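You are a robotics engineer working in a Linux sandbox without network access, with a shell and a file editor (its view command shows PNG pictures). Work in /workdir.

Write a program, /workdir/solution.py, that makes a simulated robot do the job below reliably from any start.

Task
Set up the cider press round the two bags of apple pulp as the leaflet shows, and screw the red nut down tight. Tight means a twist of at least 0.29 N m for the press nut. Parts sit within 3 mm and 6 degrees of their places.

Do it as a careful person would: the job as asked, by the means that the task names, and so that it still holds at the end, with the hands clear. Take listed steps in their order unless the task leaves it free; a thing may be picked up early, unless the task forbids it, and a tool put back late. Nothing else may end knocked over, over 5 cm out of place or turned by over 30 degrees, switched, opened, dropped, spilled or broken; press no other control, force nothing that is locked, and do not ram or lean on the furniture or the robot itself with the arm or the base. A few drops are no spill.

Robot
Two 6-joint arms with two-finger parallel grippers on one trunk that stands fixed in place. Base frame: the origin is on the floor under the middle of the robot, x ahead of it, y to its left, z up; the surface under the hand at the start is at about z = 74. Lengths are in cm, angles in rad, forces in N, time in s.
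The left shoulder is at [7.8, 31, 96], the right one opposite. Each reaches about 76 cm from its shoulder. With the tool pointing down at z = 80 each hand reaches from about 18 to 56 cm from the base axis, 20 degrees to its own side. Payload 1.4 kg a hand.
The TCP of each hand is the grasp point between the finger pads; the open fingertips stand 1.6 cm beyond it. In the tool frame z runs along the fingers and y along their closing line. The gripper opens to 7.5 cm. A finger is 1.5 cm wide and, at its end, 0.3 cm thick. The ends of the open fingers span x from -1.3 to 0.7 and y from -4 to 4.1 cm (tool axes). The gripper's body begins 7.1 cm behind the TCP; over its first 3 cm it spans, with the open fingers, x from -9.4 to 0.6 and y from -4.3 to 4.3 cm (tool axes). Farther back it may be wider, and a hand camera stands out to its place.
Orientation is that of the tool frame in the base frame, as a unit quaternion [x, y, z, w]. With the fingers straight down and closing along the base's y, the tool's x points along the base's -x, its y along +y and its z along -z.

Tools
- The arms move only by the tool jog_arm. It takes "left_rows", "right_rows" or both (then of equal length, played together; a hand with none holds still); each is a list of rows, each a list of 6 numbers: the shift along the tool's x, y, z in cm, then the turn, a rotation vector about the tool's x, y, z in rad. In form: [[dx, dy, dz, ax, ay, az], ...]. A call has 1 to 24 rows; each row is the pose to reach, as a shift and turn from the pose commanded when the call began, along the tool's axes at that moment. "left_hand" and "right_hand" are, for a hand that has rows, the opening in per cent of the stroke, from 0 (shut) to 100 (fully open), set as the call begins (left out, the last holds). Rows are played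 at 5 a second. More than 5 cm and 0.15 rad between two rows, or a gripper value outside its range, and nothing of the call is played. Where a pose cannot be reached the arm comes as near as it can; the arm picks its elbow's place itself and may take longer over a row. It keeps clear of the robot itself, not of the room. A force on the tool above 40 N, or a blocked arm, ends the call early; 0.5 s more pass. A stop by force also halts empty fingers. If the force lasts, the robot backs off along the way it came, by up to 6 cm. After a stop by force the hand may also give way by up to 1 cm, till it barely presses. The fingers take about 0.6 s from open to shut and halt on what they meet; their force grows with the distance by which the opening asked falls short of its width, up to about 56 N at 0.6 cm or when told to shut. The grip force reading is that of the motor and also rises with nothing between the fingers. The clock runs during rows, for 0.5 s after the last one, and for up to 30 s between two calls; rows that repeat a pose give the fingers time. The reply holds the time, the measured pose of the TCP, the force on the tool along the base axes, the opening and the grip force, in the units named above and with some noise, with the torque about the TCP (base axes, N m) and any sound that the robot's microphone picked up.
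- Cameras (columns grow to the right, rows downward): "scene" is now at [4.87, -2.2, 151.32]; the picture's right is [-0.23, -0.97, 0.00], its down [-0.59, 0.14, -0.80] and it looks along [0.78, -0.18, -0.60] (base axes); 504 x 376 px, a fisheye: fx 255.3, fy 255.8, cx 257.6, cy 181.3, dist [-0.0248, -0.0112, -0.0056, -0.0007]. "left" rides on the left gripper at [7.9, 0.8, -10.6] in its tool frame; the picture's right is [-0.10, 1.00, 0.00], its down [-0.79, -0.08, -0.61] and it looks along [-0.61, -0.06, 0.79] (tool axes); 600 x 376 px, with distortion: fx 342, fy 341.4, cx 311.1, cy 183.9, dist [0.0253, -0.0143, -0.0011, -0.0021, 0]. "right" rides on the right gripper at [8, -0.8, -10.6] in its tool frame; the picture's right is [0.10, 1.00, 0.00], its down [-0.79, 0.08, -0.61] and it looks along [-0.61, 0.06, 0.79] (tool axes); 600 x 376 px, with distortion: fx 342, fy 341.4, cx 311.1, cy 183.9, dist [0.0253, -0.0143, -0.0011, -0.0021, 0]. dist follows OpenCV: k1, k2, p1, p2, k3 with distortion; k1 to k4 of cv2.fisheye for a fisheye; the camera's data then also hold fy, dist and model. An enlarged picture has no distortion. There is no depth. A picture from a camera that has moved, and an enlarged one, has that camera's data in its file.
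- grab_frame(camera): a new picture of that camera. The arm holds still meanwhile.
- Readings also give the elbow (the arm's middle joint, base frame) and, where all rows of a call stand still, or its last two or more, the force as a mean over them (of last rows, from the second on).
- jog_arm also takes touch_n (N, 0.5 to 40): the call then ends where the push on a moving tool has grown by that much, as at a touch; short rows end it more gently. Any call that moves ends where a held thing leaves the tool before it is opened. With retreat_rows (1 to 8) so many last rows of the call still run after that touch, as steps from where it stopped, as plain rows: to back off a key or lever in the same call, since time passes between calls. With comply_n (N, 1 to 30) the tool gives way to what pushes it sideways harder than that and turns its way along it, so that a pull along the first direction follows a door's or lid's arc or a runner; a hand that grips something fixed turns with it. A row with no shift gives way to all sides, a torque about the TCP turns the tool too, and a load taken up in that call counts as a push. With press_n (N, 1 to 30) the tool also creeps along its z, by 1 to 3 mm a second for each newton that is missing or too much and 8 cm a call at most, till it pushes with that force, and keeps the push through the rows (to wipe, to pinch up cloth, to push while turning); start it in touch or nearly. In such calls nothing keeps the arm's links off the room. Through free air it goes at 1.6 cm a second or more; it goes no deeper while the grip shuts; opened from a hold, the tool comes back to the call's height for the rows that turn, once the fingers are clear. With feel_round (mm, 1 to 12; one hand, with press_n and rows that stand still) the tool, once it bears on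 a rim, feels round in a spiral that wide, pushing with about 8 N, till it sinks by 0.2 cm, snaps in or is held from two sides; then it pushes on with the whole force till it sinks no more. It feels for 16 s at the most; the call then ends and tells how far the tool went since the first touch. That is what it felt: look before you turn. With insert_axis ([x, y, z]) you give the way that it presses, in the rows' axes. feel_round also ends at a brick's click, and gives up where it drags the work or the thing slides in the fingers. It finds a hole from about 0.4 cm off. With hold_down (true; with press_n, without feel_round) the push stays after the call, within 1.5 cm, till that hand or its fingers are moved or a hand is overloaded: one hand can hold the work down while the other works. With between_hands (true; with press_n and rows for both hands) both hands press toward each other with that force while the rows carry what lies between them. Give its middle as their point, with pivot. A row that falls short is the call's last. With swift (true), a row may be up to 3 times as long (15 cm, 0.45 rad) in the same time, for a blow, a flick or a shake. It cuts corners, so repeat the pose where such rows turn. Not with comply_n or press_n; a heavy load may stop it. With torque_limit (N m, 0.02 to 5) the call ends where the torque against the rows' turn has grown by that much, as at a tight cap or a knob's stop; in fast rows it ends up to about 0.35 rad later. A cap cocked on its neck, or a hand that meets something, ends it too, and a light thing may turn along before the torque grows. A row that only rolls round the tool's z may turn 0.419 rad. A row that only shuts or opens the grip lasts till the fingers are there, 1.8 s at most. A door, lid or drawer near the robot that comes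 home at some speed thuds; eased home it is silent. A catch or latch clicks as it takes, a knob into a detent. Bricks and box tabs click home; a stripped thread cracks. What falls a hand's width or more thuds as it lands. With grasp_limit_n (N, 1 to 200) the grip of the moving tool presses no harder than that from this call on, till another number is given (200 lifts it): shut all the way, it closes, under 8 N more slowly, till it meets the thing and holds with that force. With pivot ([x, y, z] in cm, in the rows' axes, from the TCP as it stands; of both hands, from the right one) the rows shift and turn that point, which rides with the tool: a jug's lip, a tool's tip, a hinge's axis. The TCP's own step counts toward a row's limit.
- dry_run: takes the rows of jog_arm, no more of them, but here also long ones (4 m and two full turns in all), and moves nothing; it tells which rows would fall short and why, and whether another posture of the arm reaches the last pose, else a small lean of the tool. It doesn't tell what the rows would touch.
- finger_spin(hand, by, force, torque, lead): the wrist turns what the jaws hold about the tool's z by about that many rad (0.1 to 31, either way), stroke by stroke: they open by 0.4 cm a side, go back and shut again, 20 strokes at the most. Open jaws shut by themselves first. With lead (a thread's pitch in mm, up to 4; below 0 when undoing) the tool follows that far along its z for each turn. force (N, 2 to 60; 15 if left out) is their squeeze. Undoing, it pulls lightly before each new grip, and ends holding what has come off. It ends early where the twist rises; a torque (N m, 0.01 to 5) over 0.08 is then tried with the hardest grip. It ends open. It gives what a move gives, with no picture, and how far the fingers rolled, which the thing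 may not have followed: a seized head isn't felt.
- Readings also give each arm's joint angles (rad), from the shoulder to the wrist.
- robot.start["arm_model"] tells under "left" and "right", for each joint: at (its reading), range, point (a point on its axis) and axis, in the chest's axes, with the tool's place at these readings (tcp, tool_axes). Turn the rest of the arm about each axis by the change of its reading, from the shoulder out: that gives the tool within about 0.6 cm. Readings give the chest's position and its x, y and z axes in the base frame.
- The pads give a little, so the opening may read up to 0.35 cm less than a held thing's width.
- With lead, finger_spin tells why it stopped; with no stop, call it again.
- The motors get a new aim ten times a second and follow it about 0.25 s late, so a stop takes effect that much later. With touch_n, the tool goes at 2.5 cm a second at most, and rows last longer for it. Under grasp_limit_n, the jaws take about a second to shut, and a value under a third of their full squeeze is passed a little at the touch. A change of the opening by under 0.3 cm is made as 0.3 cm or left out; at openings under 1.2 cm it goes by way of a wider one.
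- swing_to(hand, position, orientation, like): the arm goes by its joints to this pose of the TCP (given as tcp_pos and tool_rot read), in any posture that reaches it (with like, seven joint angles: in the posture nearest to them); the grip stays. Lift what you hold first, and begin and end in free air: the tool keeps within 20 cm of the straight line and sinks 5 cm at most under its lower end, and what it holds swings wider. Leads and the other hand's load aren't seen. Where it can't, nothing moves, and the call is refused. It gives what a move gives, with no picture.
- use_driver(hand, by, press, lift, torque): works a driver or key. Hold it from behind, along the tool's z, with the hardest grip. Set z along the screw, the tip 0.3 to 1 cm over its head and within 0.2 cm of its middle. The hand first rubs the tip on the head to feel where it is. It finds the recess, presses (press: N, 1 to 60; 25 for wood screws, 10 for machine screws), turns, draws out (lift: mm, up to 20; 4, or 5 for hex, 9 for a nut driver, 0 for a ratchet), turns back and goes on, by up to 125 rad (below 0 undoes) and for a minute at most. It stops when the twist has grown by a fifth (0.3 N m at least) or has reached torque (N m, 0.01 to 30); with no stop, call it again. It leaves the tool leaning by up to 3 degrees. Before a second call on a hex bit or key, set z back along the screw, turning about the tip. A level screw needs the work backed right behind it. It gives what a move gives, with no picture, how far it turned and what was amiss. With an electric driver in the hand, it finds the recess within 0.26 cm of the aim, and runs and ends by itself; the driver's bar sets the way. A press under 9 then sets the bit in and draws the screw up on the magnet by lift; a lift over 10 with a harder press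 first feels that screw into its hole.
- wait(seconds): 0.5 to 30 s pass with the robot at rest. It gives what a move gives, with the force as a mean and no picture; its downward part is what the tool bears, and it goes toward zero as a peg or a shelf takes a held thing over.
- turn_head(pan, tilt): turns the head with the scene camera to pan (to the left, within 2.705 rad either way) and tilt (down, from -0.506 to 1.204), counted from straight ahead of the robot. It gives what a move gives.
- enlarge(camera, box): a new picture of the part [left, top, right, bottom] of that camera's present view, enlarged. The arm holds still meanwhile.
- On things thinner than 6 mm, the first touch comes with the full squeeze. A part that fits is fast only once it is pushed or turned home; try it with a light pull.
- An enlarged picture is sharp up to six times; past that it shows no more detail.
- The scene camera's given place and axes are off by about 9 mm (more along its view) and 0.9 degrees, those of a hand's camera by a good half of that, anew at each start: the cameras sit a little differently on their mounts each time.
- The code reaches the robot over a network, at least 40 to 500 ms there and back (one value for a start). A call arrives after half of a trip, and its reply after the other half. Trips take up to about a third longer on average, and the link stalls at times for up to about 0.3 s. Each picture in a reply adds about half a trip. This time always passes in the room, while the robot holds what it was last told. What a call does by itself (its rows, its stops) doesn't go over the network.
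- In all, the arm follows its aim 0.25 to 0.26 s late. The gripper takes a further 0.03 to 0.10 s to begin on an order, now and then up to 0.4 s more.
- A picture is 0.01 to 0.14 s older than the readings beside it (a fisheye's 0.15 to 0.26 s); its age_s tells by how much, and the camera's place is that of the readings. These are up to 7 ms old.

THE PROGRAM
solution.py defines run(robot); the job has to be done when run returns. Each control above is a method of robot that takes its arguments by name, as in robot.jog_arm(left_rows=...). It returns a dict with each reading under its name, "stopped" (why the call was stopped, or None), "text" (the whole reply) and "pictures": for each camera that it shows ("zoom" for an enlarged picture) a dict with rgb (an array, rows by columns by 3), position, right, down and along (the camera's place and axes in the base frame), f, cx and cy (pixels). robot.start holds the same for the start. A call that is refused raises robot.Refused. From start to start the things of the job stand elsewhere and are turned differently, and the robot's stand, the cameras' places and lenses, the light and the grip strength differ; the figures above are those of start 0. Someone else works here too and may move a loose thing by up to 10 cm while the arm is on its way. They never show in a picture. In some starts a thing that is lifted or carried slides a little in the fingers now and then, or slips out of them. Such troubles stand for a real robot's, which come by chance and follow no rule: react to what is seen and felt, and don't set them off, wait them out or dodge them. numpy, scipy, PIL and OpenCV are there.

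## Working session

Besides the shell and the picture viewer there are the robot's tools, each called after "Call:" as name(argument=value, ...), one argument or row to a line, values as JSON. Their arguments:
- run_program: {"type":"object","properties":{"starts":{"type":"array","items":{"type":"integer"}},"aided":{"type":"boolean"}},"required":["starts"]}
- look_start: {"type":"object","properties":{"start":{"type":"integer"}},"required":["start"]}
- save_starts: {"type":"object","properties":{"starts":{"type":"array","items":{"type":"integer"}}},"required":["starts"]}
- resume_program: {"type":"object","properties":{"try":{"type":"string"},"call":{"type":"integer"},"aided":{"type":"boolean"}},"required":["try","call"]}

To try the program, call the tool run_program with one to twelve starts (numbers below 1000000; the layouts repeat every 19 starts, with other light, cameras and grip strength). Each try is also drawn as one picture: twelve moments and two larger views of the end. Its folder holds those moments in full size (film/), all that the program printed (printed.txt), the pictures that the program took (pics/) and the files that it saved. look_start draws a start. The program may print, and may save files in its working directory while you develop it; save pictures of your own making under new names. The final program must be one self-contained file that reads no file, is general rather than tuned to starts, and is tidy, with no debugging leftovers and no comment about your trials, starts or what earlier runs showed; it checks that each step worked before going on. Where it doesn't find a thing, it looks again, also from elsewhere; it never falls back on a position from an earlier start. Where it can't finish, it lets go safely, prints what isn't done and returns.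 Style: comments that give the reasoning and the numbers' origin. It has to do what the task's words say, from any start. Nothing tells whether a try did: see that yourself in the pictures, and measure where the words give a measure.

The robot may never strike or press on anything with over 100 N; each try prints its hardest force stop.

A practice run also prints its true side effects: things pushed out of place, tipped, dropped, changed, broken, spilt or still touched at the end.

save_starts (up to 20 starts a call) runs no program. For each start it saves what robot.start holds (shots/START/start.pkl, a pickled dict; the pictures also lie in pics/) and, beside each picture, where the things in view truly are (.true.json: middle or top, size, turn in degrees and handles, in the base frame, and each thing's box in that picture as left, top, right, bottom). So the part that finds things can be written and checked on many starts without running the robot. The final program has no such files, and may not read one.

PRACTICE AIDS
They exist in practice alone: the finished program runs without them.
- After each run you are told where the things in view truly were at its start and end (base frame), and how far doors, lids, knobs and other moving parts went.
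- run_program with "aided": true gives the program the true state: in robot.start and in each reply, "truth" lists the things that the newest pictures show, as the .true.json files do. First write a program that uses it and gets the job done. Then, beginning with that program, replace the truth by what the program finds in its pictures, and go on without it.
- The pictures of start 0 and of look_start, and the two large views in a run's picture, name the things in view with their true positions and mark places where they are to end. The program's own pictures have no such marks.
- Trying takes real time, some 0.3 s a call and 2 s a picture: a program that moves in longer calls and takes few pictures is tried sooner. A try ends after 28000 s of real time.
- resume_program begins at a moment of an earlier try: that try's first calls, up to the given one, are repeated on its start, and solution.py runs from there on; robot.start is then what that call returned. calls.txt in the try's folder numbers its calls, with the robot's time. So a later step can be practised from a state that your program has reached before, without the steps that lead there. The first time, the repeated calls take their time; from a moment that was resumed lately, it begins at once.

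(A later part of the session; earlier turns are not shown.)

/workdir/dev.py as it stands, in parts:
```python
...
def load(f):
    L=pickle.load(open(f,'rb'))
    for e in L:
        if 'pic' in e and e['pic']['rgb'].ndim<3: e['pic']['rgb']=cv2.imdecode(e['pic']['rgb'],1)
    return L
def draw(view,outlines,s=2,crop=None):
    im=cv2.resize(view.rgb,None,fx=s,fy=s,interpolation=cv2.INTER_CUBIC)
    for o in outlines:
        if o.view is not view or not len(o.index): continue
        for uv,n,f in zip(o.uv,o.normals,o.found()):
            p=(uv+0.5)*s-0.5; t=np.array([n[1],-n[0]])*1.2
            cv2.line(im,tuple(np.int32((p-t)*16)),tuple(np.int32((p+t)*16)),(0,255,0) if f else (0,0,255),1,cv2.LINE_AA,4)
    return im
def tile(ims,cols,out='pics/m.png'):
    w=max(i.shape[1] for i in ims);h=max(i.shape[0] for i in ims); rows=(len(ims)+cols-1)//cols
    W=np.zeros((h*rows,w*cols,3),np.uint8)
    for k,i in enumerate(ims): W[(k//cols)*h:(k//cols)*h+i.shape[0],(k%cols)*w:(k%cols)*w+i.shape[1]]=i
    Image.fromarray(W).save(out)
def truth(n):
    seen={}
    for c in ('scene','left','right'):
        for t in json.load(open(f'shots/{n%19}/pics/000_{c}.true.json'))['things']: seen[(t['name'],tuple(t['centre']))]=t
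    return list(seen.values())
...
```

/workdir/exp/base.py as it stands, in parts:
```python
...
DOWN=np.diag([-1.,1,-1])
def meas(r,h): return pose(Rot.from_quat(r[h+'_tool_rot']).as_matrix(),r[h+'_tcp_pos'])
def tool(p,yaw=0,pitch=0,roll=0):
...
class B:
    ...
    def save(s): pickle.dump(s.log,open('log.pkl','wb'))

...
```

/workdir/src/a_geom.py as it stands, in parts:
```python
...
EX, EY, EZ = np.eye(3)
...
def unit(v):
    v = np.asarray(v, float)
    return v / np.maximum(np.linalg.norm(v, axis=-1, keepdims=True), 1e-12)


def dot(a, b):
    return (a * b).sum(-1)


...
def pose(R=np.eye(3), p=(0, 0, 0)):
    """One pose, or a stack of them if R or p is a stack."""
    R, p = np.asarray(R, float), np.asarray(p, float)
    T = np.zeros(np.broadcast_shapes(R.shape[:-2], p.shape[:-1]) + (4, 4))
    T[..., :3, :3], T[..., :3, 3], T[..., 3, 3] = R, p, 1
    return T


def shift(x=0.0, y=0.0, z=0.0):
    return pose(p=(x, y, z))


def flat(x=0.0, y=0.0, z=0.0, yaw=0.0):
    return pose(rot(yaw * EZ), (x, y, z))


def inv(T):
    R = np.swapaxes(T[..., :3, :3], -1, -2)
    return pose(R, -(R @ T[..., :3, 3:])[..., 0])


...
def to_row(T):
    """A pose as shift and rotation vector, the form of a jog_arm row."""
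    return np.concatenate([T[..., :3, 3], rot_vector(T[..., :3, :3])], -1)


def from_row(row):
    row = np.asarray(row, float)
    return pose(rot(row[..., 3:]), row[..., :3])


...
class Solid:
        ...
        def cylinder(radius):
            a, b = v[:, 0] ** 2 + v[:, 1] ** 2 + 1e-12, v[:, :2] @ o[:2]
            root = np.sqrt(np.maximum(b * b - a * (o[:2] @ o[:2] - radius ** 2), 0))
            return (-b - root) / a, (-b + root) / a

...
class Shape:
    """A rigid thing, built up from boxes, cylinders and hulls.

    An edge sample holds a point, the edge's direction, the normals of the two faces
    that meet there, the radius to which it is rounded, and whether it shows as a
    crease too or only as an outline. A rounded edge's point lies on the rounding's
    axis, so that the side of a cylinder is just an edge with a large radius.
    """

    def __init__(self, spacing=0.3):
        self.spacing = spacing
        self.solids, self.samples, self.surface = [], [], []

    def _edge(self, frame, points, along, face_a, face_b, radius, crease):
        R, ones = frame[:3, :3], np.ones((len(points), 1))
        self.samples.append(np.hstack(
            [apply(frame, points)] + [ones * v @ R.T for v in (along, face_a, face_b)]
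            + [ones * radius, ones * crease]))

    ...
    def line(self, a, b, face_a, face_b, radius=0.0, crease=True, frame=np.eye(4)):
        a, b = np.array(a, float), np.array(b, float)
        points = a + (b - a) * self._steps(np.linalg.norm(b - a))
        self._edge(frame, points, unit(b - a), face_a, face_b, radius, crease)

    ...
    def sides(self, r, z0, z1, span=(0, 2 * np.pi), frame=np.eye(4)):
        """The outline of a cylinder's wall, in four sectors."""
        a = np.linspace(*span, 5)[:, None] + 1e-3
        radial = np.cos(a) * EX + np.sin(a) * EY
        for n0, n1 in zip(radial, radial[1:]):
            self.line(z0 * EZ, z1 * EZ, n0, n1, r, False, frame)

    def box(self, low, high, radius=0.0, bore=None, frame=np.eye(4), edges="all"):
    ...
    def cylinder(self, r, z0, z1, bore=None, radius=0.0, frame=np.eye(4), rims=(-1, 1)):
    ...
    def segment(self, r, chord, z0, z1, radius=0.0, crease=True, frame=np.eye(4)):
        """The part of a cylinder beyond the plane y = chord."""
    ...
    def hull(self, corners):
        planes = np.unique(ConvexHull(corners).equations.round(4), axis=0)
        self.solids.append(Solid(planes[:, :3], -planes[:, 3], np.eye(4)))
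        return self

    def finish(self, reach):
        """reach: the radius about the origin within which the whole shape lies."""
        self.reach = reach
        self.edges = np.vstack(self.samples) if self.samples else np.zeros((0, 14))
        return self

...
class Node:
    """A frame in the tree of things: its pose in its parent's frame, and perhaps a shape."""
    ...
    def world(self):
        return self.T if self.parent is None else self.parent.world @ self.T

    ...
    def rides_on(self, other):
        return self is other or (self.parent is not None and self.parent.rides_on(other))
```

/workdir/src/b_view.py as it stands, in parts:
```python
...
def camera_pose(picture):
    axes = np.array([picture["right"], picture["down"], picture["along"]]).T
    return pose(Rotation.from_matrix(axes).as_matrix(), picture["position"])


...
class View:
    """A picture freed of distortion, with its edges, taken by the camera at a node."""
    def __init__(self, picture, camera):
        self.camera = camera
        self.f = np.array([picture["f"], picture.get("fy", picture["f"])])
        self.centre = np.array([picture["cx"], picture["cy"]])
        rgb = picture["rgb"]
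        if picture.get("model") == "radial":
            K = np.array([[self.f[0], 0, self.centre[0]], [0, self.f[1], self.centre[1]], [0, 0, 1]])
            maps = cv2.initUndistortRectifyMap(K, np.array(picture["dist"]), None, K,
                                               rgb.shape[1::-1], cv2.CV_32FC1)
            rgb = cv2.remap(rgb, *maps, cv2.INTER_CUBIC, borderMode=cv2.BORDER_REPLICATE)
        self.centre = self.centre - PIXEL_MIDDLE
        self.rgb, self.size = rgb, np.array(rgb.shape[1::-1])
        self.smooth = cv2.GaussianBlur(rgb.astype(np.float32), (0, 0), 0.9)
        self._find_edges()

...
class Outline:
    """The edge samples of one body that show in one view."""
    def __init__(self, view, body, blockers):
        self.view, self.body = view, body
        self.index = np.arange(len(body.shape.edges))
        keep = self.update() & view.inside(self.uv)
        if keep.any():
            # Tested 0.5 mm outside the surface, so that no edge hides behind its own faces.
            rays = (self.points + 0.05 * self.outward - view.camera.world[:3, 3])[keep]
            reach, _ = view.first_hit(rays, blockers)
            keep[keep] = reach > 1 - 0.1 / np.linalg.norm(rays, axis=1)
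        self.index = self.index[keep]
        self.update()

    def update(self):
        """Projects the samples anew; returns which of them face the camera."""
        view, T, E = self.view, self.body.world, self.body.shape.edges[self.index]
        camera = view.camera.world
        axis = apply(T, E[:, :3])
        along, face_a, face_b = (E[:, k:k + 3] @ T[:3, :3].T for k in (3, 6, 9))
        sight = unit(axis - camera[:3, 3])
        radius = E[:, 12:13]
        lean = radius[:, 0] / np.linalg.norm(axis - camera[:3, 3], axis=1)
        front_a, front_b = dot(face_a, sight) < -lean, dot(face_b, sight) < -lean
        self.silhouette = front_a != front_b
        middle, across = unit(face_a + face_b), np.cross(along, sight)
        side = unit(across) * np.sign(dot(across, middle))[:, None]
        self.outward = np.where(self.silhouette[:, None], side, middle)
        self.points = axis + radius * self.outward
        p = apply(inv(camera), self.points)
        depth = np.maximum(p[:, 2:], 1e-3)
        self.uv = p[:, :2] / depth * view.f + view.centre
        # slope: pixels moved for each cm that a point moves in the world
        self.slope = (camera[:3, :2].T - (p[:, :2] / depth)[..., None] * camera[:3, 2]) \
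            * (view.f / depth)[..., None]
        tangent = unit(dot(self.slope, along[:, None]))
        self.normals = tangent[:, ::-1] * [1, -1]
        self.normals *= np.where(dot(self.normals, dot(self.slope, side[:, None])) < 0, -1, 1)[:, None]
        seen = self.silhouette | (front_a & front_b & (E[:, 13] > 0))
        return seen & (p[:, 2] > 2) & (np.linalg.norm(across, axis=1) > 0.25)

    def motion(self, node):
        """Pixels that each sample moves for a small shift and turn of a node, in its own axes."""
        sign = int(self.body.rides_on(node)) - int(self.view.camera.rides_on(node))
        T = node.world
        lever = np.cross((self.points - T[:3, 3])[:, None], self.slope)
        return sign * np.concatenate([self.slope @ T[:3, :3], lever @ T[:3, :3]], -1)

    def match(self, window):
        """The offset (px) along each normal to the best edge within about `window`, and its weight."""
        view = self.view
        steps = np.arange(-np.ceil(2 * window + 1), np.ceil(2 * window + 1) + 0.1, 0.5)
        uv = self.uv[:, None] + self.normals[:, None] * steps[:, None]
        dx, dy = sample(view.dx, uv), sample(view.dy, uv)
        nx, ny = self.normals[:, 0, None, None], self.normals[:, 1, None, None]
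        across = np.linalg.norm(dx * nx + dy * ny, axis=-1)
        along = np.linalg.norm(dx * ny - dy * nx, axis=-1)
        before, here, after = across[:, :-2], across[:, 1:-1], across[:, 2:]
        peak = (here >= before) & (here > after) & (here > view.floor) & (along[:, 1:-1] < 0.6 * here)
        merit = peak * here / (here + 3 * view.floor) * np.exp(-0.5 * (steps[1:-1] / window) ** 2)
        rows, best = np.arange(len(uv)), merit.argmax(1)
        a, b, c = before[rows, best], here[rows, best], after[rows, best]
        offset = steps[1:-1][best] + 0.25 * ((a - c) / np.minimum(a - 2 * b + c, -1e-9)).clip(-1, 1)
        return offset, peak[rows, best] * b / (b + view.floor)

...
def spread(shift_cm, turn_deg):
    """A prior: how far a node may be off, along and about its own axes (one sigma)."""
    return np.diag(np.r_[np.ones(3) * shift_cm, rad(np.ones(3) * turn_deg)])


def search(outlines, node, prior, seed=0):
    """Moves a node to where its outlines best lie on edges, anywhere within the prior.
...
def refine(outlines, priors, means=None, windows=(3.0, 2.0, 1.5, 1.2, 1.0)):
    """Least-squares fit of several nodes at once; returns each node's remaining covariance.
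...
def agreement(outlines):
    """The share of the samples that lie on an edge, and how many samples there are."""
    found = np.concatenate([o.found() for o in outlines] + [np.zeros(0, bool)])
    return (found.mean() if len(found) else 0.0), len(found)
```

View /workdir/pics/m.png

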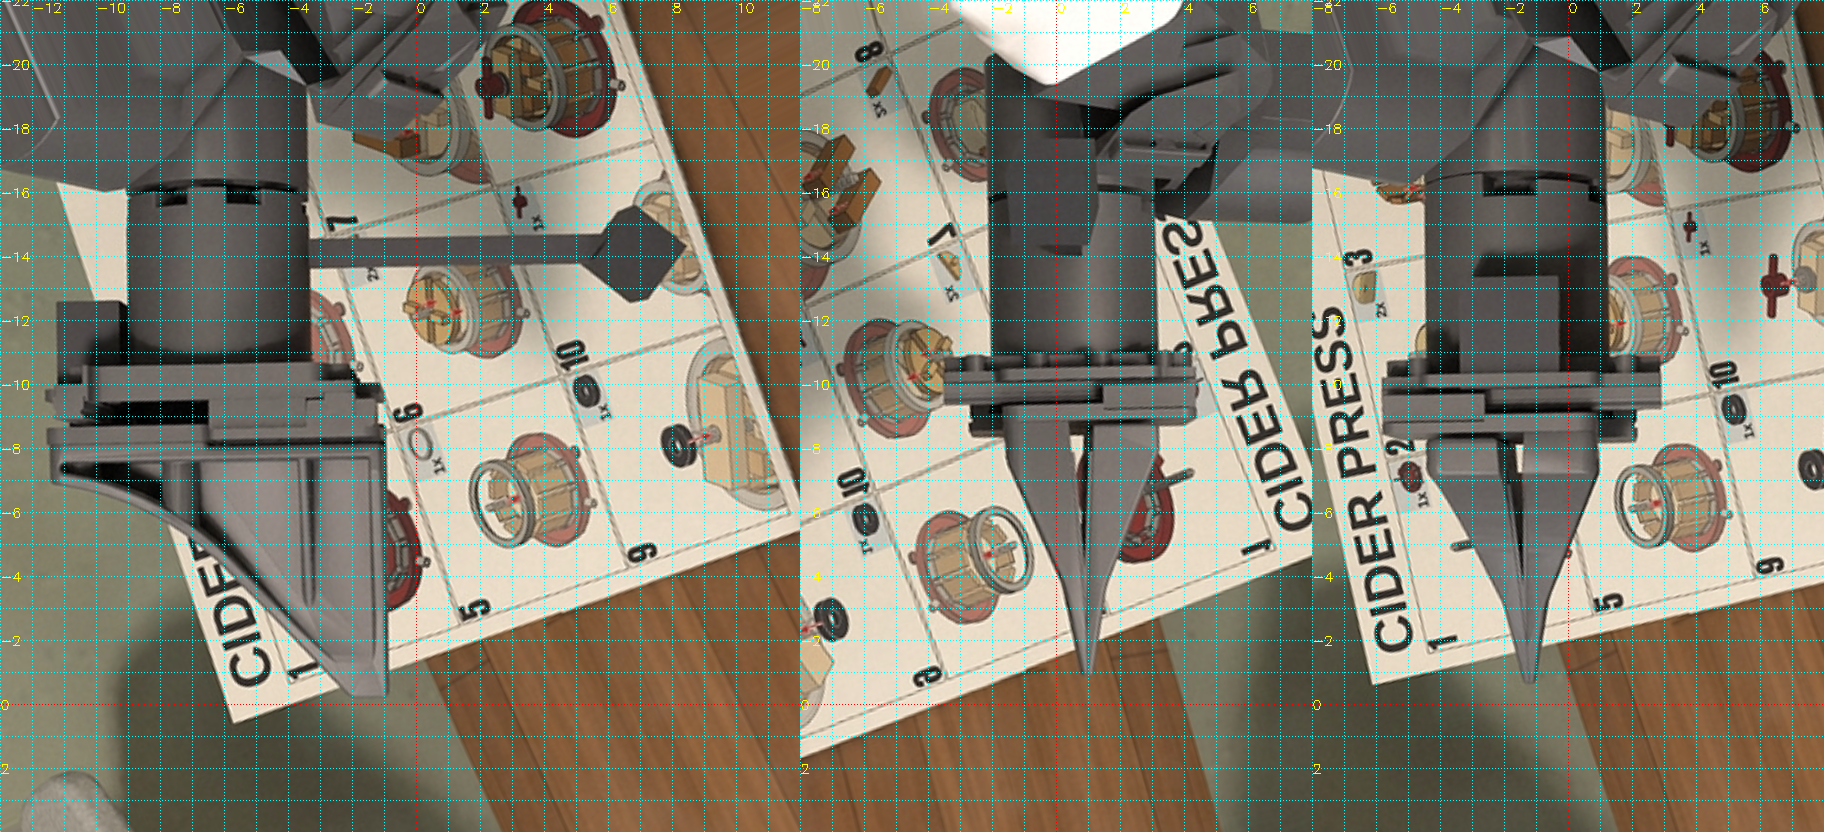

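```bash
cd /workdir; cat > exp/ba.py <<'E'
def bundle(items,priors,D,free,build,means,windows=(3,2,2,1.5,1.2,1,1),dsig=0.3):
    """items: (view, bodies, blockers). build(D) -> {kind: shape}"""
    D0=dict(D); nodes=list(priors); off={}; n=len(free)
    for k in nodes: off[k]=n; n+=priors[k].shape[1]
    bodies={b for v,bs,bl in items for b in list(bs)+list(bl)}
    for w in windows:
        S=build(D)
        for b in bodies:
            if b.kind in S: b.shape=S[b.kind]
        Sd=[build({**D,k:D[k]+1e-4}) for k in free]
        H=np.eye(n); g=np.zeros(n)
        for i,k in enumerate(free): H[i,i]=1/dsig**2; g[i]=(D0[k]-D[k])/dsig**2
        for k in nodes: g[off[k]:off[k]+priors[k].shape[1]]=-np.linalg.pinv(priors[k])@to_row(inv(means[k])@k.T)
        outs=[]
        for v,bs,bl in items:
            for b in bs:
                o=Outline(v,b,bl)
                if not len(o.index): continue
                outs.append(o); r,wt=o.match(w); wt=wt/(1+(r/(0.7*w))**2)**2
                J=np.zeros((len(r),n)); uv=o.uv.copy(); nr=o.normals.copy()
                for k in nodes:
                    if b.rides_on(k)!=v.camera.rides_on(k): J[:,off[k]:off[k]+priors[k].shape[1]]=dot(np.swapaxes(o.motion(k)@priors[k],1,2),nr[:,None])
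                base=b.shape
                for i,s in enumerate(Sd):
                    if b.kind in s and s[b.kind].edges.shape==base.edges.shape and not np.array_equal(s[b.kind].edges,base.edges):
                        b.shape=s[b.kind]; o.update(); J[:,i]=(dot(o.uv-uv,nr)/1e-4).clip(-300,300)
                b.shape=base; o.update()
                c=np.nonzero(np.abs(J).sum(0))[0]; Jc=J[:,c]
                H[np.ix_(c,c)]+=Jc.T@(Jc*wt[:,None]); g[c]+=Jc.T@(r*wt)
        x=np.linalg.solve(H,g)
        for i,k in enumerate(free): D[k]+=x[i]
        for k in nodes: k.T=k.T@from_row(priors[k]@x[off[k]:off[k]+priors[k].shape[1]])
    sd=np.sqrt(np.diag(np.linalg.inv(H)))
    print(' '.join('%s=%.3f(%.0f)'%(k,D[k],sd[i]*1000) for i,k in enumerate(free)))
    for o in outs: o.update()
    return outs
def meas(r,h): return pose(Rotation.from_quat(r[h+'_tool_rot']).as_matrix(),r[h+'_tcp_pos'])
E
cat > exp/fingerfit.py <<'E'
for f in ('src/a_geom.py','src/b_view.py','dev.py','exp/ba.py'): exec(open(f).read())
ZS=[1.6,0.4,-1.1,-2.6,-4.1,-5.3]
F={}
for i,(a,b,c,d) in enumerate(zip([-0.35,-1.4,-2.9,-4.5,-6.6,-9.3],[0,0,0.02,0.08,0.15,0.2],[0.2,0.4,0.7,1.15,1.75,2.25],[0,0,0.02,0.08,0.15,0.2])):
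    F.update({f'xf{i}':a,f'yi{i}':b,f'yo{i}':c,f'yn{i}':d,f'xn{i}':0.65})
F.update(zt=1.6)
def finger(D,s):
    sh=Shape(0.15); Z=[D['zt']]+ZS[1:]
    far=[np.array([D[f'xf{i}'],s*D[f'yi{i}'],z]) for i,z in enumerate(Z)]
    nin=[np.array([D[f'xn{i}'],s*D[f'yn{i}'],z]) for i,z in enumerate(Z)]
    out=[np.array([D[f'xn{i}'],s*D[f'yo{i}'],z]) for i,z in enumerate(Z)]
    for i in range(5):
        sh.hull([p for j in (i,i+1) for p in (far[j],nin[j],out[j],[far[j][0],out[j][1],Z[j]])])
        t=unit(far[i+1]-far[i]); sh.line(far[i],far[i+1],-s*EY,unit(np.cross(EY,t)*np.sign(np.cross(EY,t)[2])))
        sh.line(nin[i],nin[i+1],-s*EY,EX,crease=False)
        t=unit(out[i+1]-out[i]); m=np.cross(EX,t); sh.line(out[i],out[i+1],unit(m*np.sign(m[1]*s)),EX,crease=False)
    sh.line(far[0],nin[0],-s*EY,EZ); sh.line(nin[0],out[0],EX,EZ)
    sh.hull([p for z in(-5.3,-7.1) for p in itertools.product((-9.4,0.65),(s*0.2,s*2.4),(z,))])
    return sh.finish(13)
def fbuild(D): return {'f1':finger(D,1),'f-1':finger(D,-1)}
PALM=Shape().box((-9.4,-4.3,-8.7),(0.7,4.3,-6.2),edges=None).finish(14)
def rig(D,hand,w,S=None):
    S=S or fbuild(D)
    return [Node(shift(y=s*w/2),hand,S[f'f{s}'],f'f{s}') for s in (1,-1)]+[Node(np.eye(4),hand,PALM,'palm')]
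if __name__=='__main__':
    items=[];priors={};means={};S=fbuild(F);cams=[]
    def add(h,es):
        hand=Node(np.eye(4)); cam=Node(inv(meas(es[0][1],h))@camera_pose(es[0][0]),hand); means[cam]=cam.T.copy(); priors[cam]=spread(0.3,0.3)
        its=[(View(p,cam),rig(F,hand,r[h+'_gripper_width'],S)) for p,r in es]
        for pr in (spread(0.3,0.3),spread(0.1,0.3)): search([Outline(v,b,bs) for v,bs in its for b in bs[:2]],cam,pr)
        for v,bs in its: items.append((v,bs[:2],bs))
        cams.append((h,cam))
    for n in (4,9):
        L=load(f'runs/007_start{n}/log.pkl')
        for h,i in (('left',-19),('right',-14)): add(h,[(e['pic'],e['read']) for e in L[i:i+4]+L[(11 if h=='left' else 45):][:6]])
    for n in range(19):
        s=pickle.load(open(f'shots/{n}/start.pkl','rb'))
        for h in('left','right'): add(h,[(s['pictures'][h],s)])
    outs=bundle(items,priors,F,list(F),fbuild,means,(6,4,3,2,2,1.5,1.2,1,1),0.1)
    E=np.array([np.r_[c.T[:3,3]-means[c][:3,3],np.degrees(to_row(inv(means[c])@c.T)[3:])] for h,c in cams])
    print(E[:4]);print(E.mean(0),E.std(0)); print(np.array([agreement([o for o in outs if o.view.camera is c])[0] for h,c in cams]).round(2))
    print(means[cams[0][1]],means[cams[1][1]],means[cams[2][1]][:3,3],means[cams[3][1]][:3,3])
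    pickle.dump((F,[c.T for h,c in cams[:4]]),open('data/finger.pkl','wb'))
    tile([draw(items[i][0],outs,1.6) for i in (0,12,13,45)],2)
E
time python3 exp/fingerfit.py
```

```text
xf0=-0.456(34) yi0=-0.002(6) yo0=0.269(7) yn0=0.005(7) xn0=0.589(29) xf1=-1.554(40) yi1=-0.002(6) yo1=0.477(11) yn1=-0.002(12) xn1=0.595(29) xf2=-2.918(38) yi2=0.083(6) yo2=0.745(9) yn2=0.030(14) xn2=0.597(29) xf3=-4.257(42) yi3=0.174(7) yo3=1.338(17) yn3=0.047(8) xn3=0.625(29) xf4=-6.463(94) yi4=0.431(25) yo4=1.994(16) yn4=0.130(8) xn4=0.602(30) xf5=-9.300(100) yi5=0.200(100) yo5=2.274(17) yn5=0.219(10) xn5=0.780(30) zt=1.582(24)
[[ 1.185  0.457 -0.346  0.176  0.184 -0.317]
 [ 0.019  0.003 -0.009  0.501 -0.23  -0.005]
 [ 0.261 -0.068  0.179 -0.258  0.513  0.019]
 [-1.078 -0.398  0.745 -0.303 -0.    -0.241]]
[ 0.001  0.015  0.152  0.048  0.077 -0.049] [0.481 0.307 0.327 0.257 0.18  0.297]
[0.89 0.88 0.9  0.88 0.98 0.95 0.96 0.91 0.57 0.92 0.97 0.98 0.98 0.91 0.65 0.93 0.44 0.88 0.98 0.9  0.93 0.92 0.97 0.51 0.95 0.94 0.91 0.97 0.98 0.93 0.99 0.96 0.93
 0.9  0.96 0.92 0.96 0.92 0.92 0.93 0.97 0.96]
[[ -0.097  -0.787  -0.61    7.867]
 [  0.995  -0.077  -0.059   0.72 ]
 [ -0.     -0.613   0.79  -10.685]
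 [  0.      0.      0.      1.   ]] [[  0.098  -0.786  -0.611   8.018]
 [  0.995   0.077   0.06   -0.721]
 [  0.     -0.613   0.79  -10.625]
 [  0.      0.      0.      1.   ]] [  8.002   0.78  -10.655] [  7.92   -0.786 -10.631]
real	0m17.582s
user	0m19.701s
sys	0m1.750s
```

View /workdir/pics/m.png

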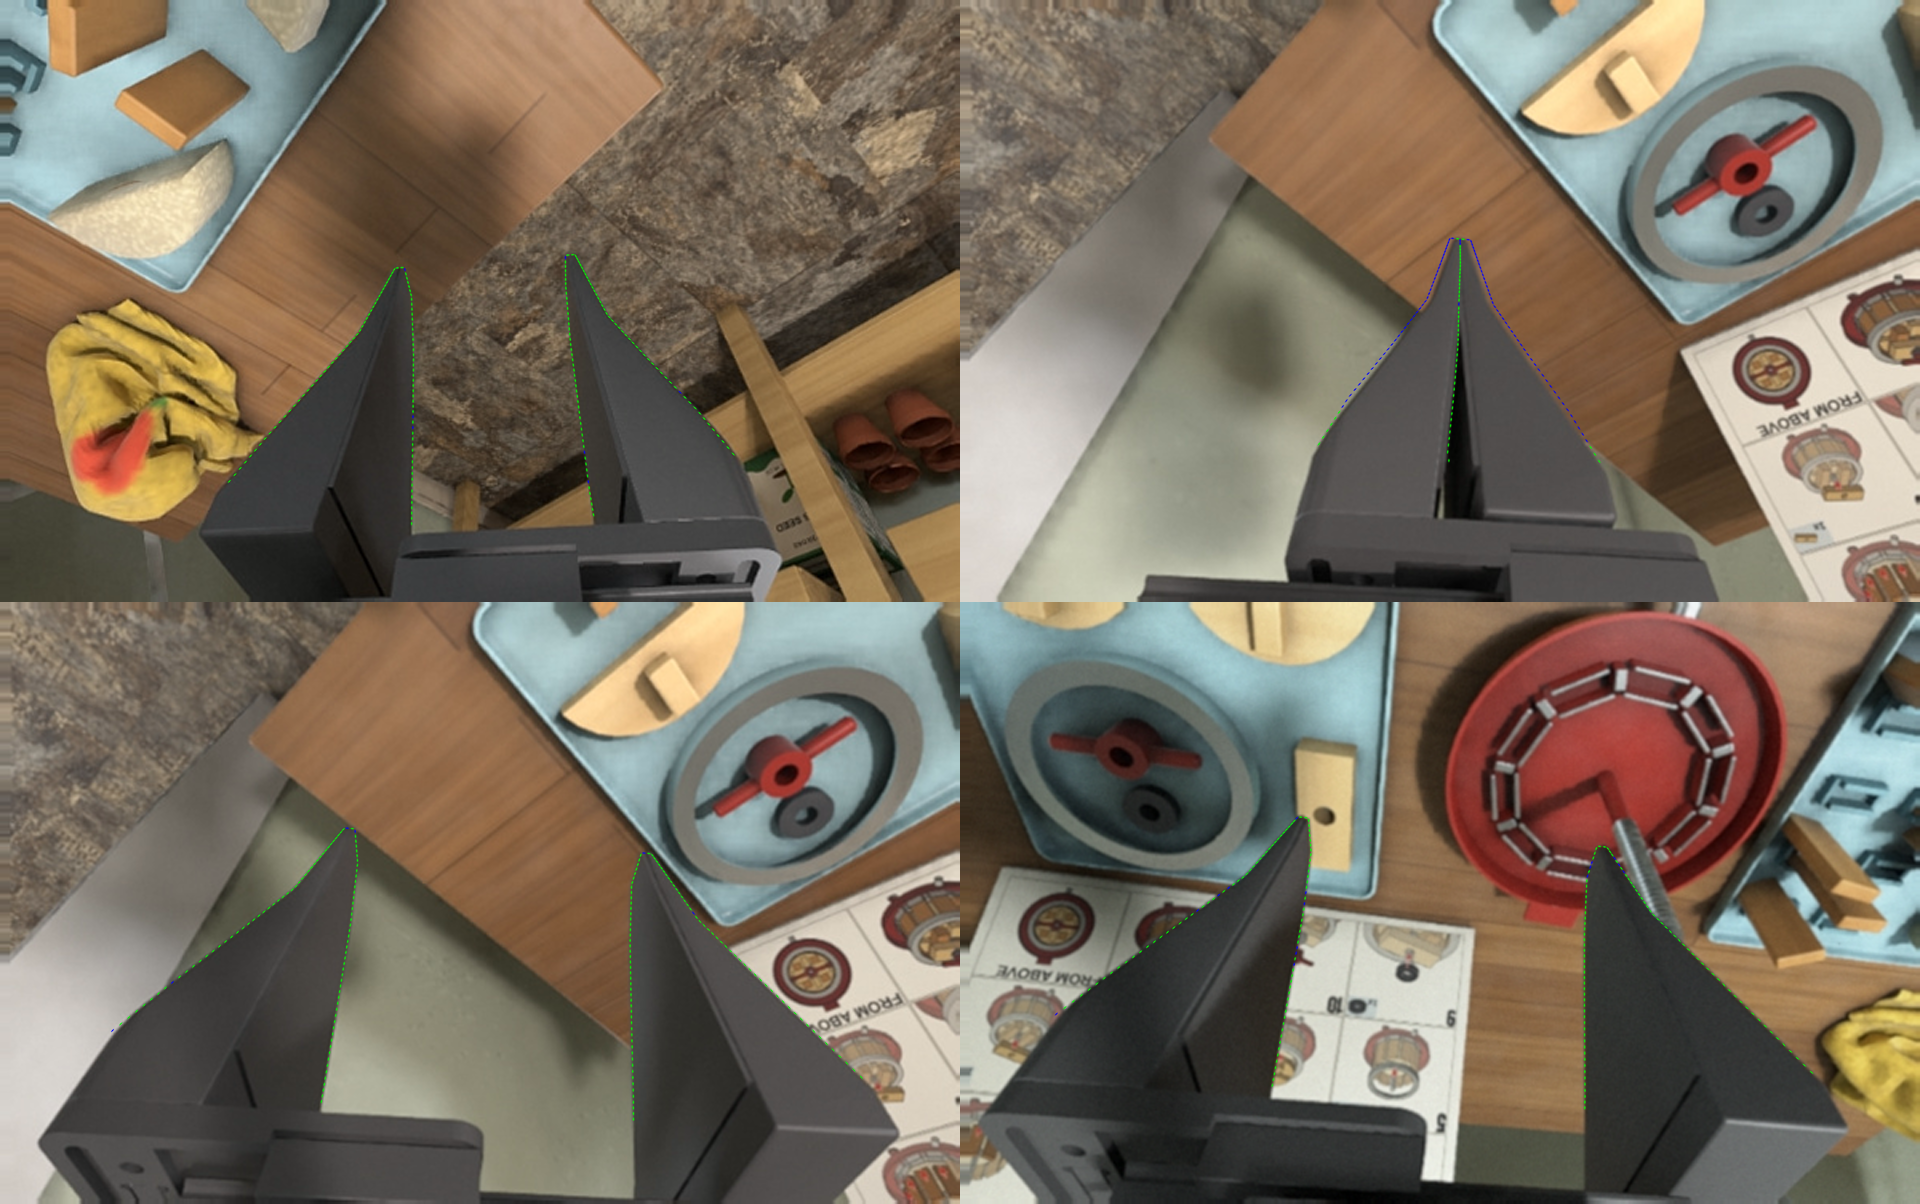

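```bash
cd /workdir; sed -i 's/L\[i:i+4\]/L[i:i+3]/; s/priors\[cam\]=spread(0.3,0.3)/priors[cam]=spread(0.45,0.3)/; s/for pr in (spread(0.3,0.3),spread(0.1,0.3))/for pr in (spread(0.5,0.3),spread(0.3,0.3),spread(0.1,0.3))/' exp/fingerfit.py; python3 exp/fingerfit.py | head -8
cat > exp/allfit.py <<'E'
src=open('exp/fingerfit.py').read().split("if __name__")[0]; exec(src)
F,CAMS=pickle.load(open('data/finger.pkl','rb')); FS=fbuild(F)
D=dict(rim=4.4,rin=10.9,floor=2.6,wt=4.1,wi=6.4,wo=8.0,ww=0.2,wli=1.7,wlo=1.7,d0=6.9,d1=8.1,dw=0.3,dt=4.1,sr=0.7,stop=0.5,sch=0.4,tabw=2.0,taby=13.2,tabz=4.3,spz=3.2,spr=0.8,spy=12.8,rout=11.2,top=19.7,
 hin=6.9,hout=8.45,hh=1.8,hfl=0.3,bR=6.25,bd=0.85,bh=1.4,kw=0.8,k0=2.2,k1=5.2,kh=3.4,cl=5.2,cw=2.0,ch=2.4,cb=0.8,wr=1.9,wb=0.8,wh=1.0,nr=1.7,nb=0.75,nh=3.2,gr=0.6,gl=5.0,gz=2.3,
 sw=1.75,st=0.6,sh=9.0,srad=0.12,pw=1.2,pl=4.3,ph=3.0,aR=5.8,ad=1.0,ah=6.5,arad=0.6)
def pan(D):
    s=Shape(0.4); g=type('G',(),D)
    s.cylinder(g.rout,g.floor,g.rim,bore=g.rin,rims=()); s.arc(g.rout,g.rim,1); s.arc(g.rin,g.rim,1,-1); s.arc(g.rin-0.01,g.floor,1,-1)
    s.cylinder(11.0,2,g.floor-0.01,rims=())
    for k in range(10):
        F=flat(yaw=rad(36*k))
        s.box((-g.wli,g.wi-g.ww/2,g.floor),(g.wli,g.wi+g.ww/2,g.wt),frame=F,edges=None)
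        s.box((-g.wlo,g.wo-g.ww/2,g.floor),(g.wlo,g.wo+g.ww/2,g.wt),frame=F,edges=None)
        for l,y in((g.wli,g.wi),(g.wlo,g.wo)):
            for sg in(-1,1): s.line((-l,y+sg*g.ww/2,g.wt),(l,y+sg*g.ww/2,g.wt),EZ,sg*EY,frame=F)
        s.box((-g.dw,g.d0,g.floor),(g.dw,g.d1,g.dt),frame=flat(yaw=rad(36*k+18)),edges='top')
    s.cylinder(g.sr,g.floor,g.top-g.sch,rims=(-1,)); s.cylinder(g.stop,g.top-g.sch,g.top,rims=(1,))
    s.box((-g.tabw,11.1,g.tabz-0.4),(g.tabw,g.taby,g.tabz),edges='top')
    s.cylinder(g.spr,11.2,g.spy,frame=pose(rot(np.pi/2*EX),(0,0,g.spz)),rims=(1,))
    return s.finish(21)
def build(D):
    g=type('G',(),D); S={'pan':pan(D)}
    h=Shape(0.4).cylinder(g.hout,g.hh-g.hfl,g.hh,bore=g.hin,rims=()).cylinder(g.hout,0,g.hh,bore=8.1,rims=()); h.arc(g.hout,g.hh,1); h.arc(g.hin,g.hh,1,-1); h.arc(g.hin,g.hh-g.hfl,-1,-1); h.arc(g.hout,0,-1); h.sides(g.hout,0,g.hh); S['hoop']=h.finish(9)
    S['board']=Shape().segment(g.bR,g.bd,0,g.bh).box((-g.kw,g.k0,g.bh),(g.kw,g.k1,g.kh),0.08).finish(8)
    S['cross']=Shape().box((-g.cl,-g.cw,0),(g.cl,g.cw,g.ch),bore=g.cb).finish(7)
    S['washer']=Shape(0.2).cylinder(g.wr,0,g.wh,bore=g.wb).finish(3)
    n=Shape(0.2).cylinder(g.nr,0,g.nh,bore=g.nb)
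    for s in(1,-1): n.cylinder(g.gr,1.6,g.gl,radius=0.2,frame=pose(rot(s*np.pi/2*EY),(0,0,g.gz)),rims=(1,))
    S['nut']=n.finish(6.5)
    S['stave']=Shape().box((-g.sw,-g.st,0),(g.sw,g.st,g.sh),g.srad).finish(9.5)
    S['block']=Shape().box((-g.pw,-g.pl,0),(g.pw,g.pl,g.ph),0.08).finish(6)
    S['bag']=Shape().segment(g.aR,g.ad,0,g.ah,g.arad,False).finish(9)
    return S
PLANAR=lambda a,b:spread([a,a,0],[0,0,b])[:,[0,1,5]]
def scene(n,S):
    B=[]
    def add(k,T): B.append(Node(T,None,S[k],k))
    for t in truth(n):
        x,y=t['centre'][:2]; z=t['foot_top_z'][0]; a=rad(t['yaw']); T=flat(x,y,z,a)
        if t['name']=='press pan': add('pan',T@shift(y=-0.2))
        if t['name']=='oak stave': add('stave',T)
        if t['name']=='pulp bag': add('bag',T@shift(y=-3.4))
        if t['name']=='half board': add('board',T@shift(y=-3.55)); add('board',T@shift(-13,-3.55))
        if t['name']=='press block': add('block',T); add('block',T@shift(0,-10.5))
        if t['name']=='basket hoop': add('hoop',T); add('washer',T@shift(-1,3)); add('nut',T@shift(0,-2)); add('cross',T@flat(-13,1,0,np.pi/2))
    return B
if __name__=='__main__':
    S=build(D); items=[];priors={};means={}; info=[]
    for ci,n in enumerate((4,9)):
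        L=load(f'runs/007_start{n}/log.pkl'); B=scene(n,S)
        cam=Node(camera_pose(L[1]['pic'])); priors[cam]=spread(1,1); means[cam]=cam.T.copy()
        V=[View(e['pic'],cam) for e in L[1:10]]
        sure=[b for b in B if b.kind in('pan','stave','hoop')]
        for pr in(spread(0.6,0.6),spread(0.2,0.2)): search([Outline(v,b,B) for v in V[:3] for b in sure],cam,pr)
        refine([Outline(v,b,B) for v in V for b in sure],{cam:priors[cam]},means)
        for b in B:
            if b.kind not in('pan','stave','hoop'):
                for pr in(PLANAR(1.0,8),PLANAR(.3,3)): search([Outline(v,b,B) for v in V],b,pr)
            priors[b]=PLANAR(0.03,0.3) if b.kind in('stave','hoop') else PLANAR(0.5,5); means[b]=b.T.copy()
        if n==4: print([(b.kind,b.T[:2,3]) for b in B if b.kind not in('stave',)])
        items+=[(v,B,B) for v in V]
        for k,e in enumerate(L[11:79]):
            h=e['cam']; hand=Node(meas(e['read'],h)); c=Node(CAMS[2*ci+(h=='right')],hand); v=View(e['pic'],c); G=rig(F,hand,7.5,FS)
            m=hand.T.copy()
            for pr in(spread(0.7,3),spread(0.3,1.0)): search([Outline(v,b,B+G) for b in B],hand,pr)
            o=[Outline(v,b,B+G) for b in B]; refine(o,{hand:spread(1,3)}); a=agreement(o)
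            if a[0]>0.5: items.append((v,B,B+G)); priors[hand]=spread(1,3); means[hand]=m; info.append((n,h,k,e['read'],e['cmd'][h],hand,v))
            else: print('bad',n,k,a)
    fixed=('sh','top','hh','ph','hout')
    outs=bundle(items,priors,D,[k for k in D if k not in fixed],build,means,(4,3,2,1.5,1.2,1,1))
    pickle.dump((D,[(n,h,k,r,c,hd.T,agreement([o for o in outs if o.view is v])) for n,h,k,r,c,hd,v in info]),open('data/all.pkl','wb'))
    tile([draw(items[i][0],outs,1.3) for i in (3,4,5,6,7,8)],3)
E
time python3 exp/allfit.py
```

```text
xf0=-0.443(35) yi0=-0.003(6) yo0=0.267(7) yn0=0.004(7) xn0=0.604(31) xf1=-1.540(41) yi1=-0.003(6) yo1=0.479(11) yn1=-0.002(12) xn1=0.607(31) xf2=-2.913(39) yi2=0.084(6) yo2=0.745(9) yn2=0.029(13) xn2=0.614(32) xf3=-4.250(43) yi3=0.174(7) yo3=1.351(17) yn3=0.047(8) xn3=0.631(31) xf4=-6.448(94) yi4=0.439(25) yo4=2.009(16) yn4=0.131(8) xn4=0.607(32) xf5=-9.300(100) yi5=0.200(100) yo5=2.289(18) yn5=0.219(10) xn5=0.784(33) zt=1.588(25)
[[ 1.21   0.462 -0.323  0.098  0.168 -0.323]
 [ 0.029  0.004  0.007  0.505 -0.233  0.006]
 [ 0.281 -0.069  0.195 -0.3    0.518  0.011]
 [-1.063 -0.399  0.756 -0.314  0.003 -0.229]]
[-0.05  -0.009  0.274  0.04   0.081 -0.054] [0.51  0.334 0.415 0.246 0.176 0.295]
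[0.88 0.87 0.89 0.88 0.97 0.94 0.96 0.92 0.99 0.92 0.97 0.96 0.97 0.92 0.97 0.95 0.96 0.86 0.98 0.93 0.92 0.92 0.97 0.91 0.96 0.96 0.93 0.96 0.98 0.93 0.97 0.96 0.94
 0.89 0.98 0.92 0.95 0.93 0.92 0.94 0.98 0.97]
[('pan', array([36.8, -4.5])), ('hoop', array([ 44.3, -37.5])), ('washer', array([ 47.703, -37.405])), ('nut', array([ 41.763, -37.33 ])), ('cross', array([ 44.857, -23.701])), ('bag', array([40.313, 33.295])), ('board', array([ 28.147, -40.361])), ('board', array([ 28.128, -26.912])), ('block', array([ 24.478, -26.101])), ('block', array([ 24.473, -37.071])), ('bag', array([28.272, 31.373]))]
rim=4.866(4) rin=10.926(3) floor=2.734(5) wt=4.380(3) wi=6.370(2) wo=7.983(2) ww=0.022(2) wli=1.700(300) wlo=1.700(300) d0=6.818(5) d1=8.173(4) dw=0.382(2) dt=4.664(4) sr=0.695(2) stop=0.551(6) sch=0.400(300) tabw=2.229(7) taby=13.082(9) tabz=4.748(9) spz=3.555(12) spr=0.765(7) spy=13.018(8) rout=11.235(3) hin=6.886(3) hfl=0.295(6) bR=6.253(6) bd=0.889(8) bh=1.480(4) kw=0.813(3) k0=1.843(9) k1=5.248(10) kh=3.228(6) cl=5.190(4) cw=2.023(2) ch=2.127(4) cb=0.783(5) wr=1.981(3) wb=0.776(5) wh=0.948(5) nr=1.649(3) nb=0.756(4) nh=2.771(5) gr=0.545(2) gl=4.947(7) gz=1.914(6) sw=1.722(2) st=0.590(2) srad=0.141(6) pw=1.191(2) pl=4.280(5) aR=5.694(56) ad=0.842(55) ah=6.742(36) arad=0.782(68)
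real	2m6.058s
user	3m10.694s
sys	0m2.999s
```

View /workdir/pics/m.png

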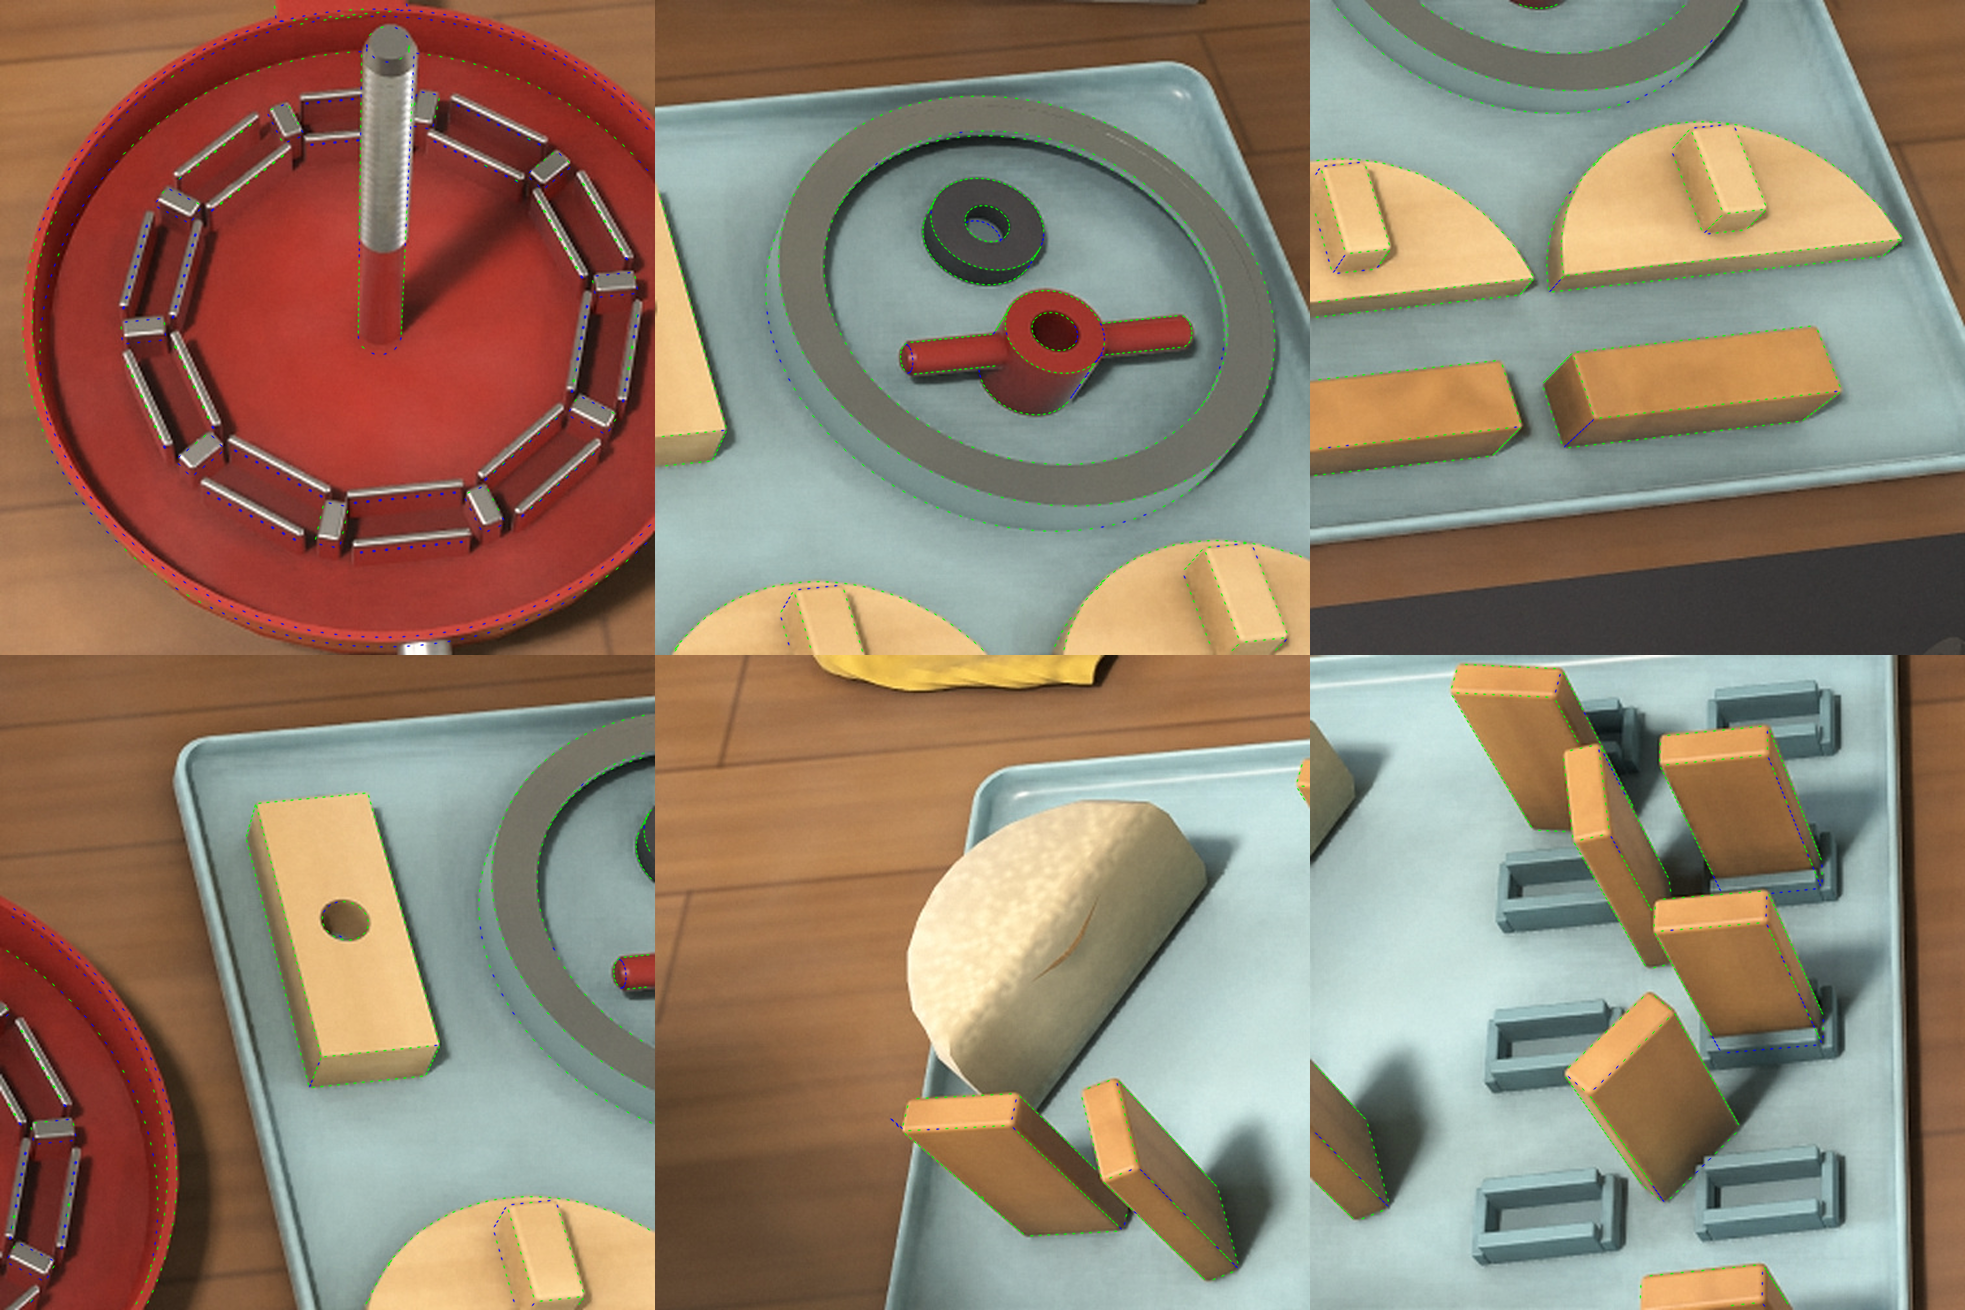

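```bash
cd /workdir; python3 - <<'E'
s=open('src/a_geom.py').read()
s=s.replace('''    crease too or only as an outline. A rounded edge's point lies on the rounding's
    axis, so that the side of a cylinder is just an edge with a large radius.
''','''    crease too or only as an outline. A rounded edge's point lies on the rounding's
    axis, so that the side of a cylinder is just an edge with a large radius. Its shade
    tells whether the first face is known to be lighter (1) or darker (-1) than what adjoins it.
''')
s=s.replace("        self.spacing = spacing\n","        self.spacing, self.shade = spacing, 0\n")
s=s.replace("[ones * radius, ones * crease]","[ones * radius, ones * crease, ones * self.shade]").replace("np.zeros((0, 14))","np.zeros((0, 15))")
open('src/a_geom.py','w').write(s)
s=open('src/b_view.py').read()
s=s.replace("        self.centre = self.centre - PIXEL_MIDDLE\n","")
s=s.replace('''            # Tested 0.5 mm outside the surface, so that no edge hides behind its own faces.
            rays = (self.points + 0.05 * self.outward - view.camera.world[:3, 3])[keep]
''','''            # The solids have sharp edges, which stand 0.41 radii proud of rounded ones. The test
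            # is made outside them, so that no edge hides behind its own faces.
            proud = 0.05 + 0.45 * np.minimum(body.shape.edges[:, 12:13], 1.0)
            rays = (self.points + proud * self.outward - view.camera.world[:3, 3])[keep]
''')
s=s.replace('''        self.normals *= np.where(dot(self.normals, dot(self.slope, side[:, None])) < 0, -1, 1)[:, None]
''','''        away = np.where(self.silhouette[:, None], side, face_b)
        self.normals *= np.where(dot(self.normals, dot(self.slope, away[:, None])) < 0, -1, 1)[:, None]
        self.shade = E[:, 14]
''')
s=s.replace('''        across = np.linalg.norm(dx * nx + dy * ny, axis=-1)
''','''        rise = dx * nx + dy * ny
        across = np.linalg.norm(rise, axis=-1)
''')
s=s.replace('''        merit = peak''','''        # Shade is judged in green, in which steel and the red pan differ most.
        peak &= (rise[:, 1:-1, 0] - rise[:, 1:-1, 2] * 2 / 3) * self.shade[:, None] <= 0
        merit = peak''')
open('src/b_view.py','w').write(s)
s=open('exp/allfit.py').read()
s=s.replace("    for k in range(10):\n","    s.shade=1\n    for k in range(10):\n").replace("    s.cylinder(g.sr","    s.shade=0\n    s.cylinder(g.sr")
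s=s.replace("def pan(D):","D.update(pickle.load(open('data/all.pkl','rb'))[0]); D.update(ww=0.25,wt=4.55,dt=4.6,dw=0.33,rim=4.9,aR=5.8,ad=1.0,ah=6.5,arad=0.8,floor=2.8)\ndef pan(D):")
s=s.replace("            hand=Node","            hand=Node").replace("fixed=('sh',","fixed=('sh','wli','wlo','sch',")
open('exp/allfit.py','w').write(s)
E
export OMP_NUM_THREADS=1; time python3 exp/allfit.py
```

```text
[('pan', array([36.8, -4.5])), ('hoop', array([ 44.3, -37.5])), ('washer', array([ 47.732, -37.503])), ('nut', array([ 42.013, -37.516])), ('cross', array([ 45.017, -23.736])), ('bag', array([42.928, 32.474])), ('board', array([ 28.091, -40.258])), ('board', array([ 28.095, -26.834])), ('block', array([ 24.485, -26.016])), ('block', array([ 24.483, -37.036])), ('bag', array([28.228, 31.425]))]
rim=5.086(3) rin=10.886(2) floor=2.878(5) wt=4.817(3) wi=6.316(2) wo=7.919(2) ww=0.422(1) d0=6.827(4) d1=8.156(3) dw=0.373(3) dt=4.837(5) sr=0.707(2) stop=0.564(5) tabw=2.226(7) taby=13.050(10) tabz=4.895(9) spz=3.942(10) spr=0.642(5) spy=13.020(8) rout=11.232(2) hin=6.891(3) hfl=0.304(6) bR=6.262(6) bd=0.901(7) bh=1.521(4) kw=0.814(3) k0=1.847(9) k1=5.269(10) kh=3.269(6) cl=5.190(3) cw=2.022(2) ch=2.157(4) cb=0.785(4) wr=1.984(2) wb=0.778(5) wh=0.928(5) nr=1.661(3) nb=0.756(4) nh=2.760(5) gr=0.545(2) gl=4.954(7) gz=1.902(6) sw=1.722(2) st=0.599(2) srad=0.156(6) pw=1.192(2) pl=4.283(5) aR=5.612(15) ad=0.739(19) ah=6.683(15) arad=0.725(25)
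real	2m4.845s
user	2m2.072s
sys	0m3.234s
```

```bash
cd /workdir; python3 -c "
from PIL import Image
im=Image.open('pics/m.png'); W=Image.new('RGB',(1310,655)); W.paste(im.crop((0,0,655,655)),(0,0)); W.paste(im.crop((655,655,1310,1310)),(655,0)); W.save('pics/m2.png')"
```

```text
(no output)
```

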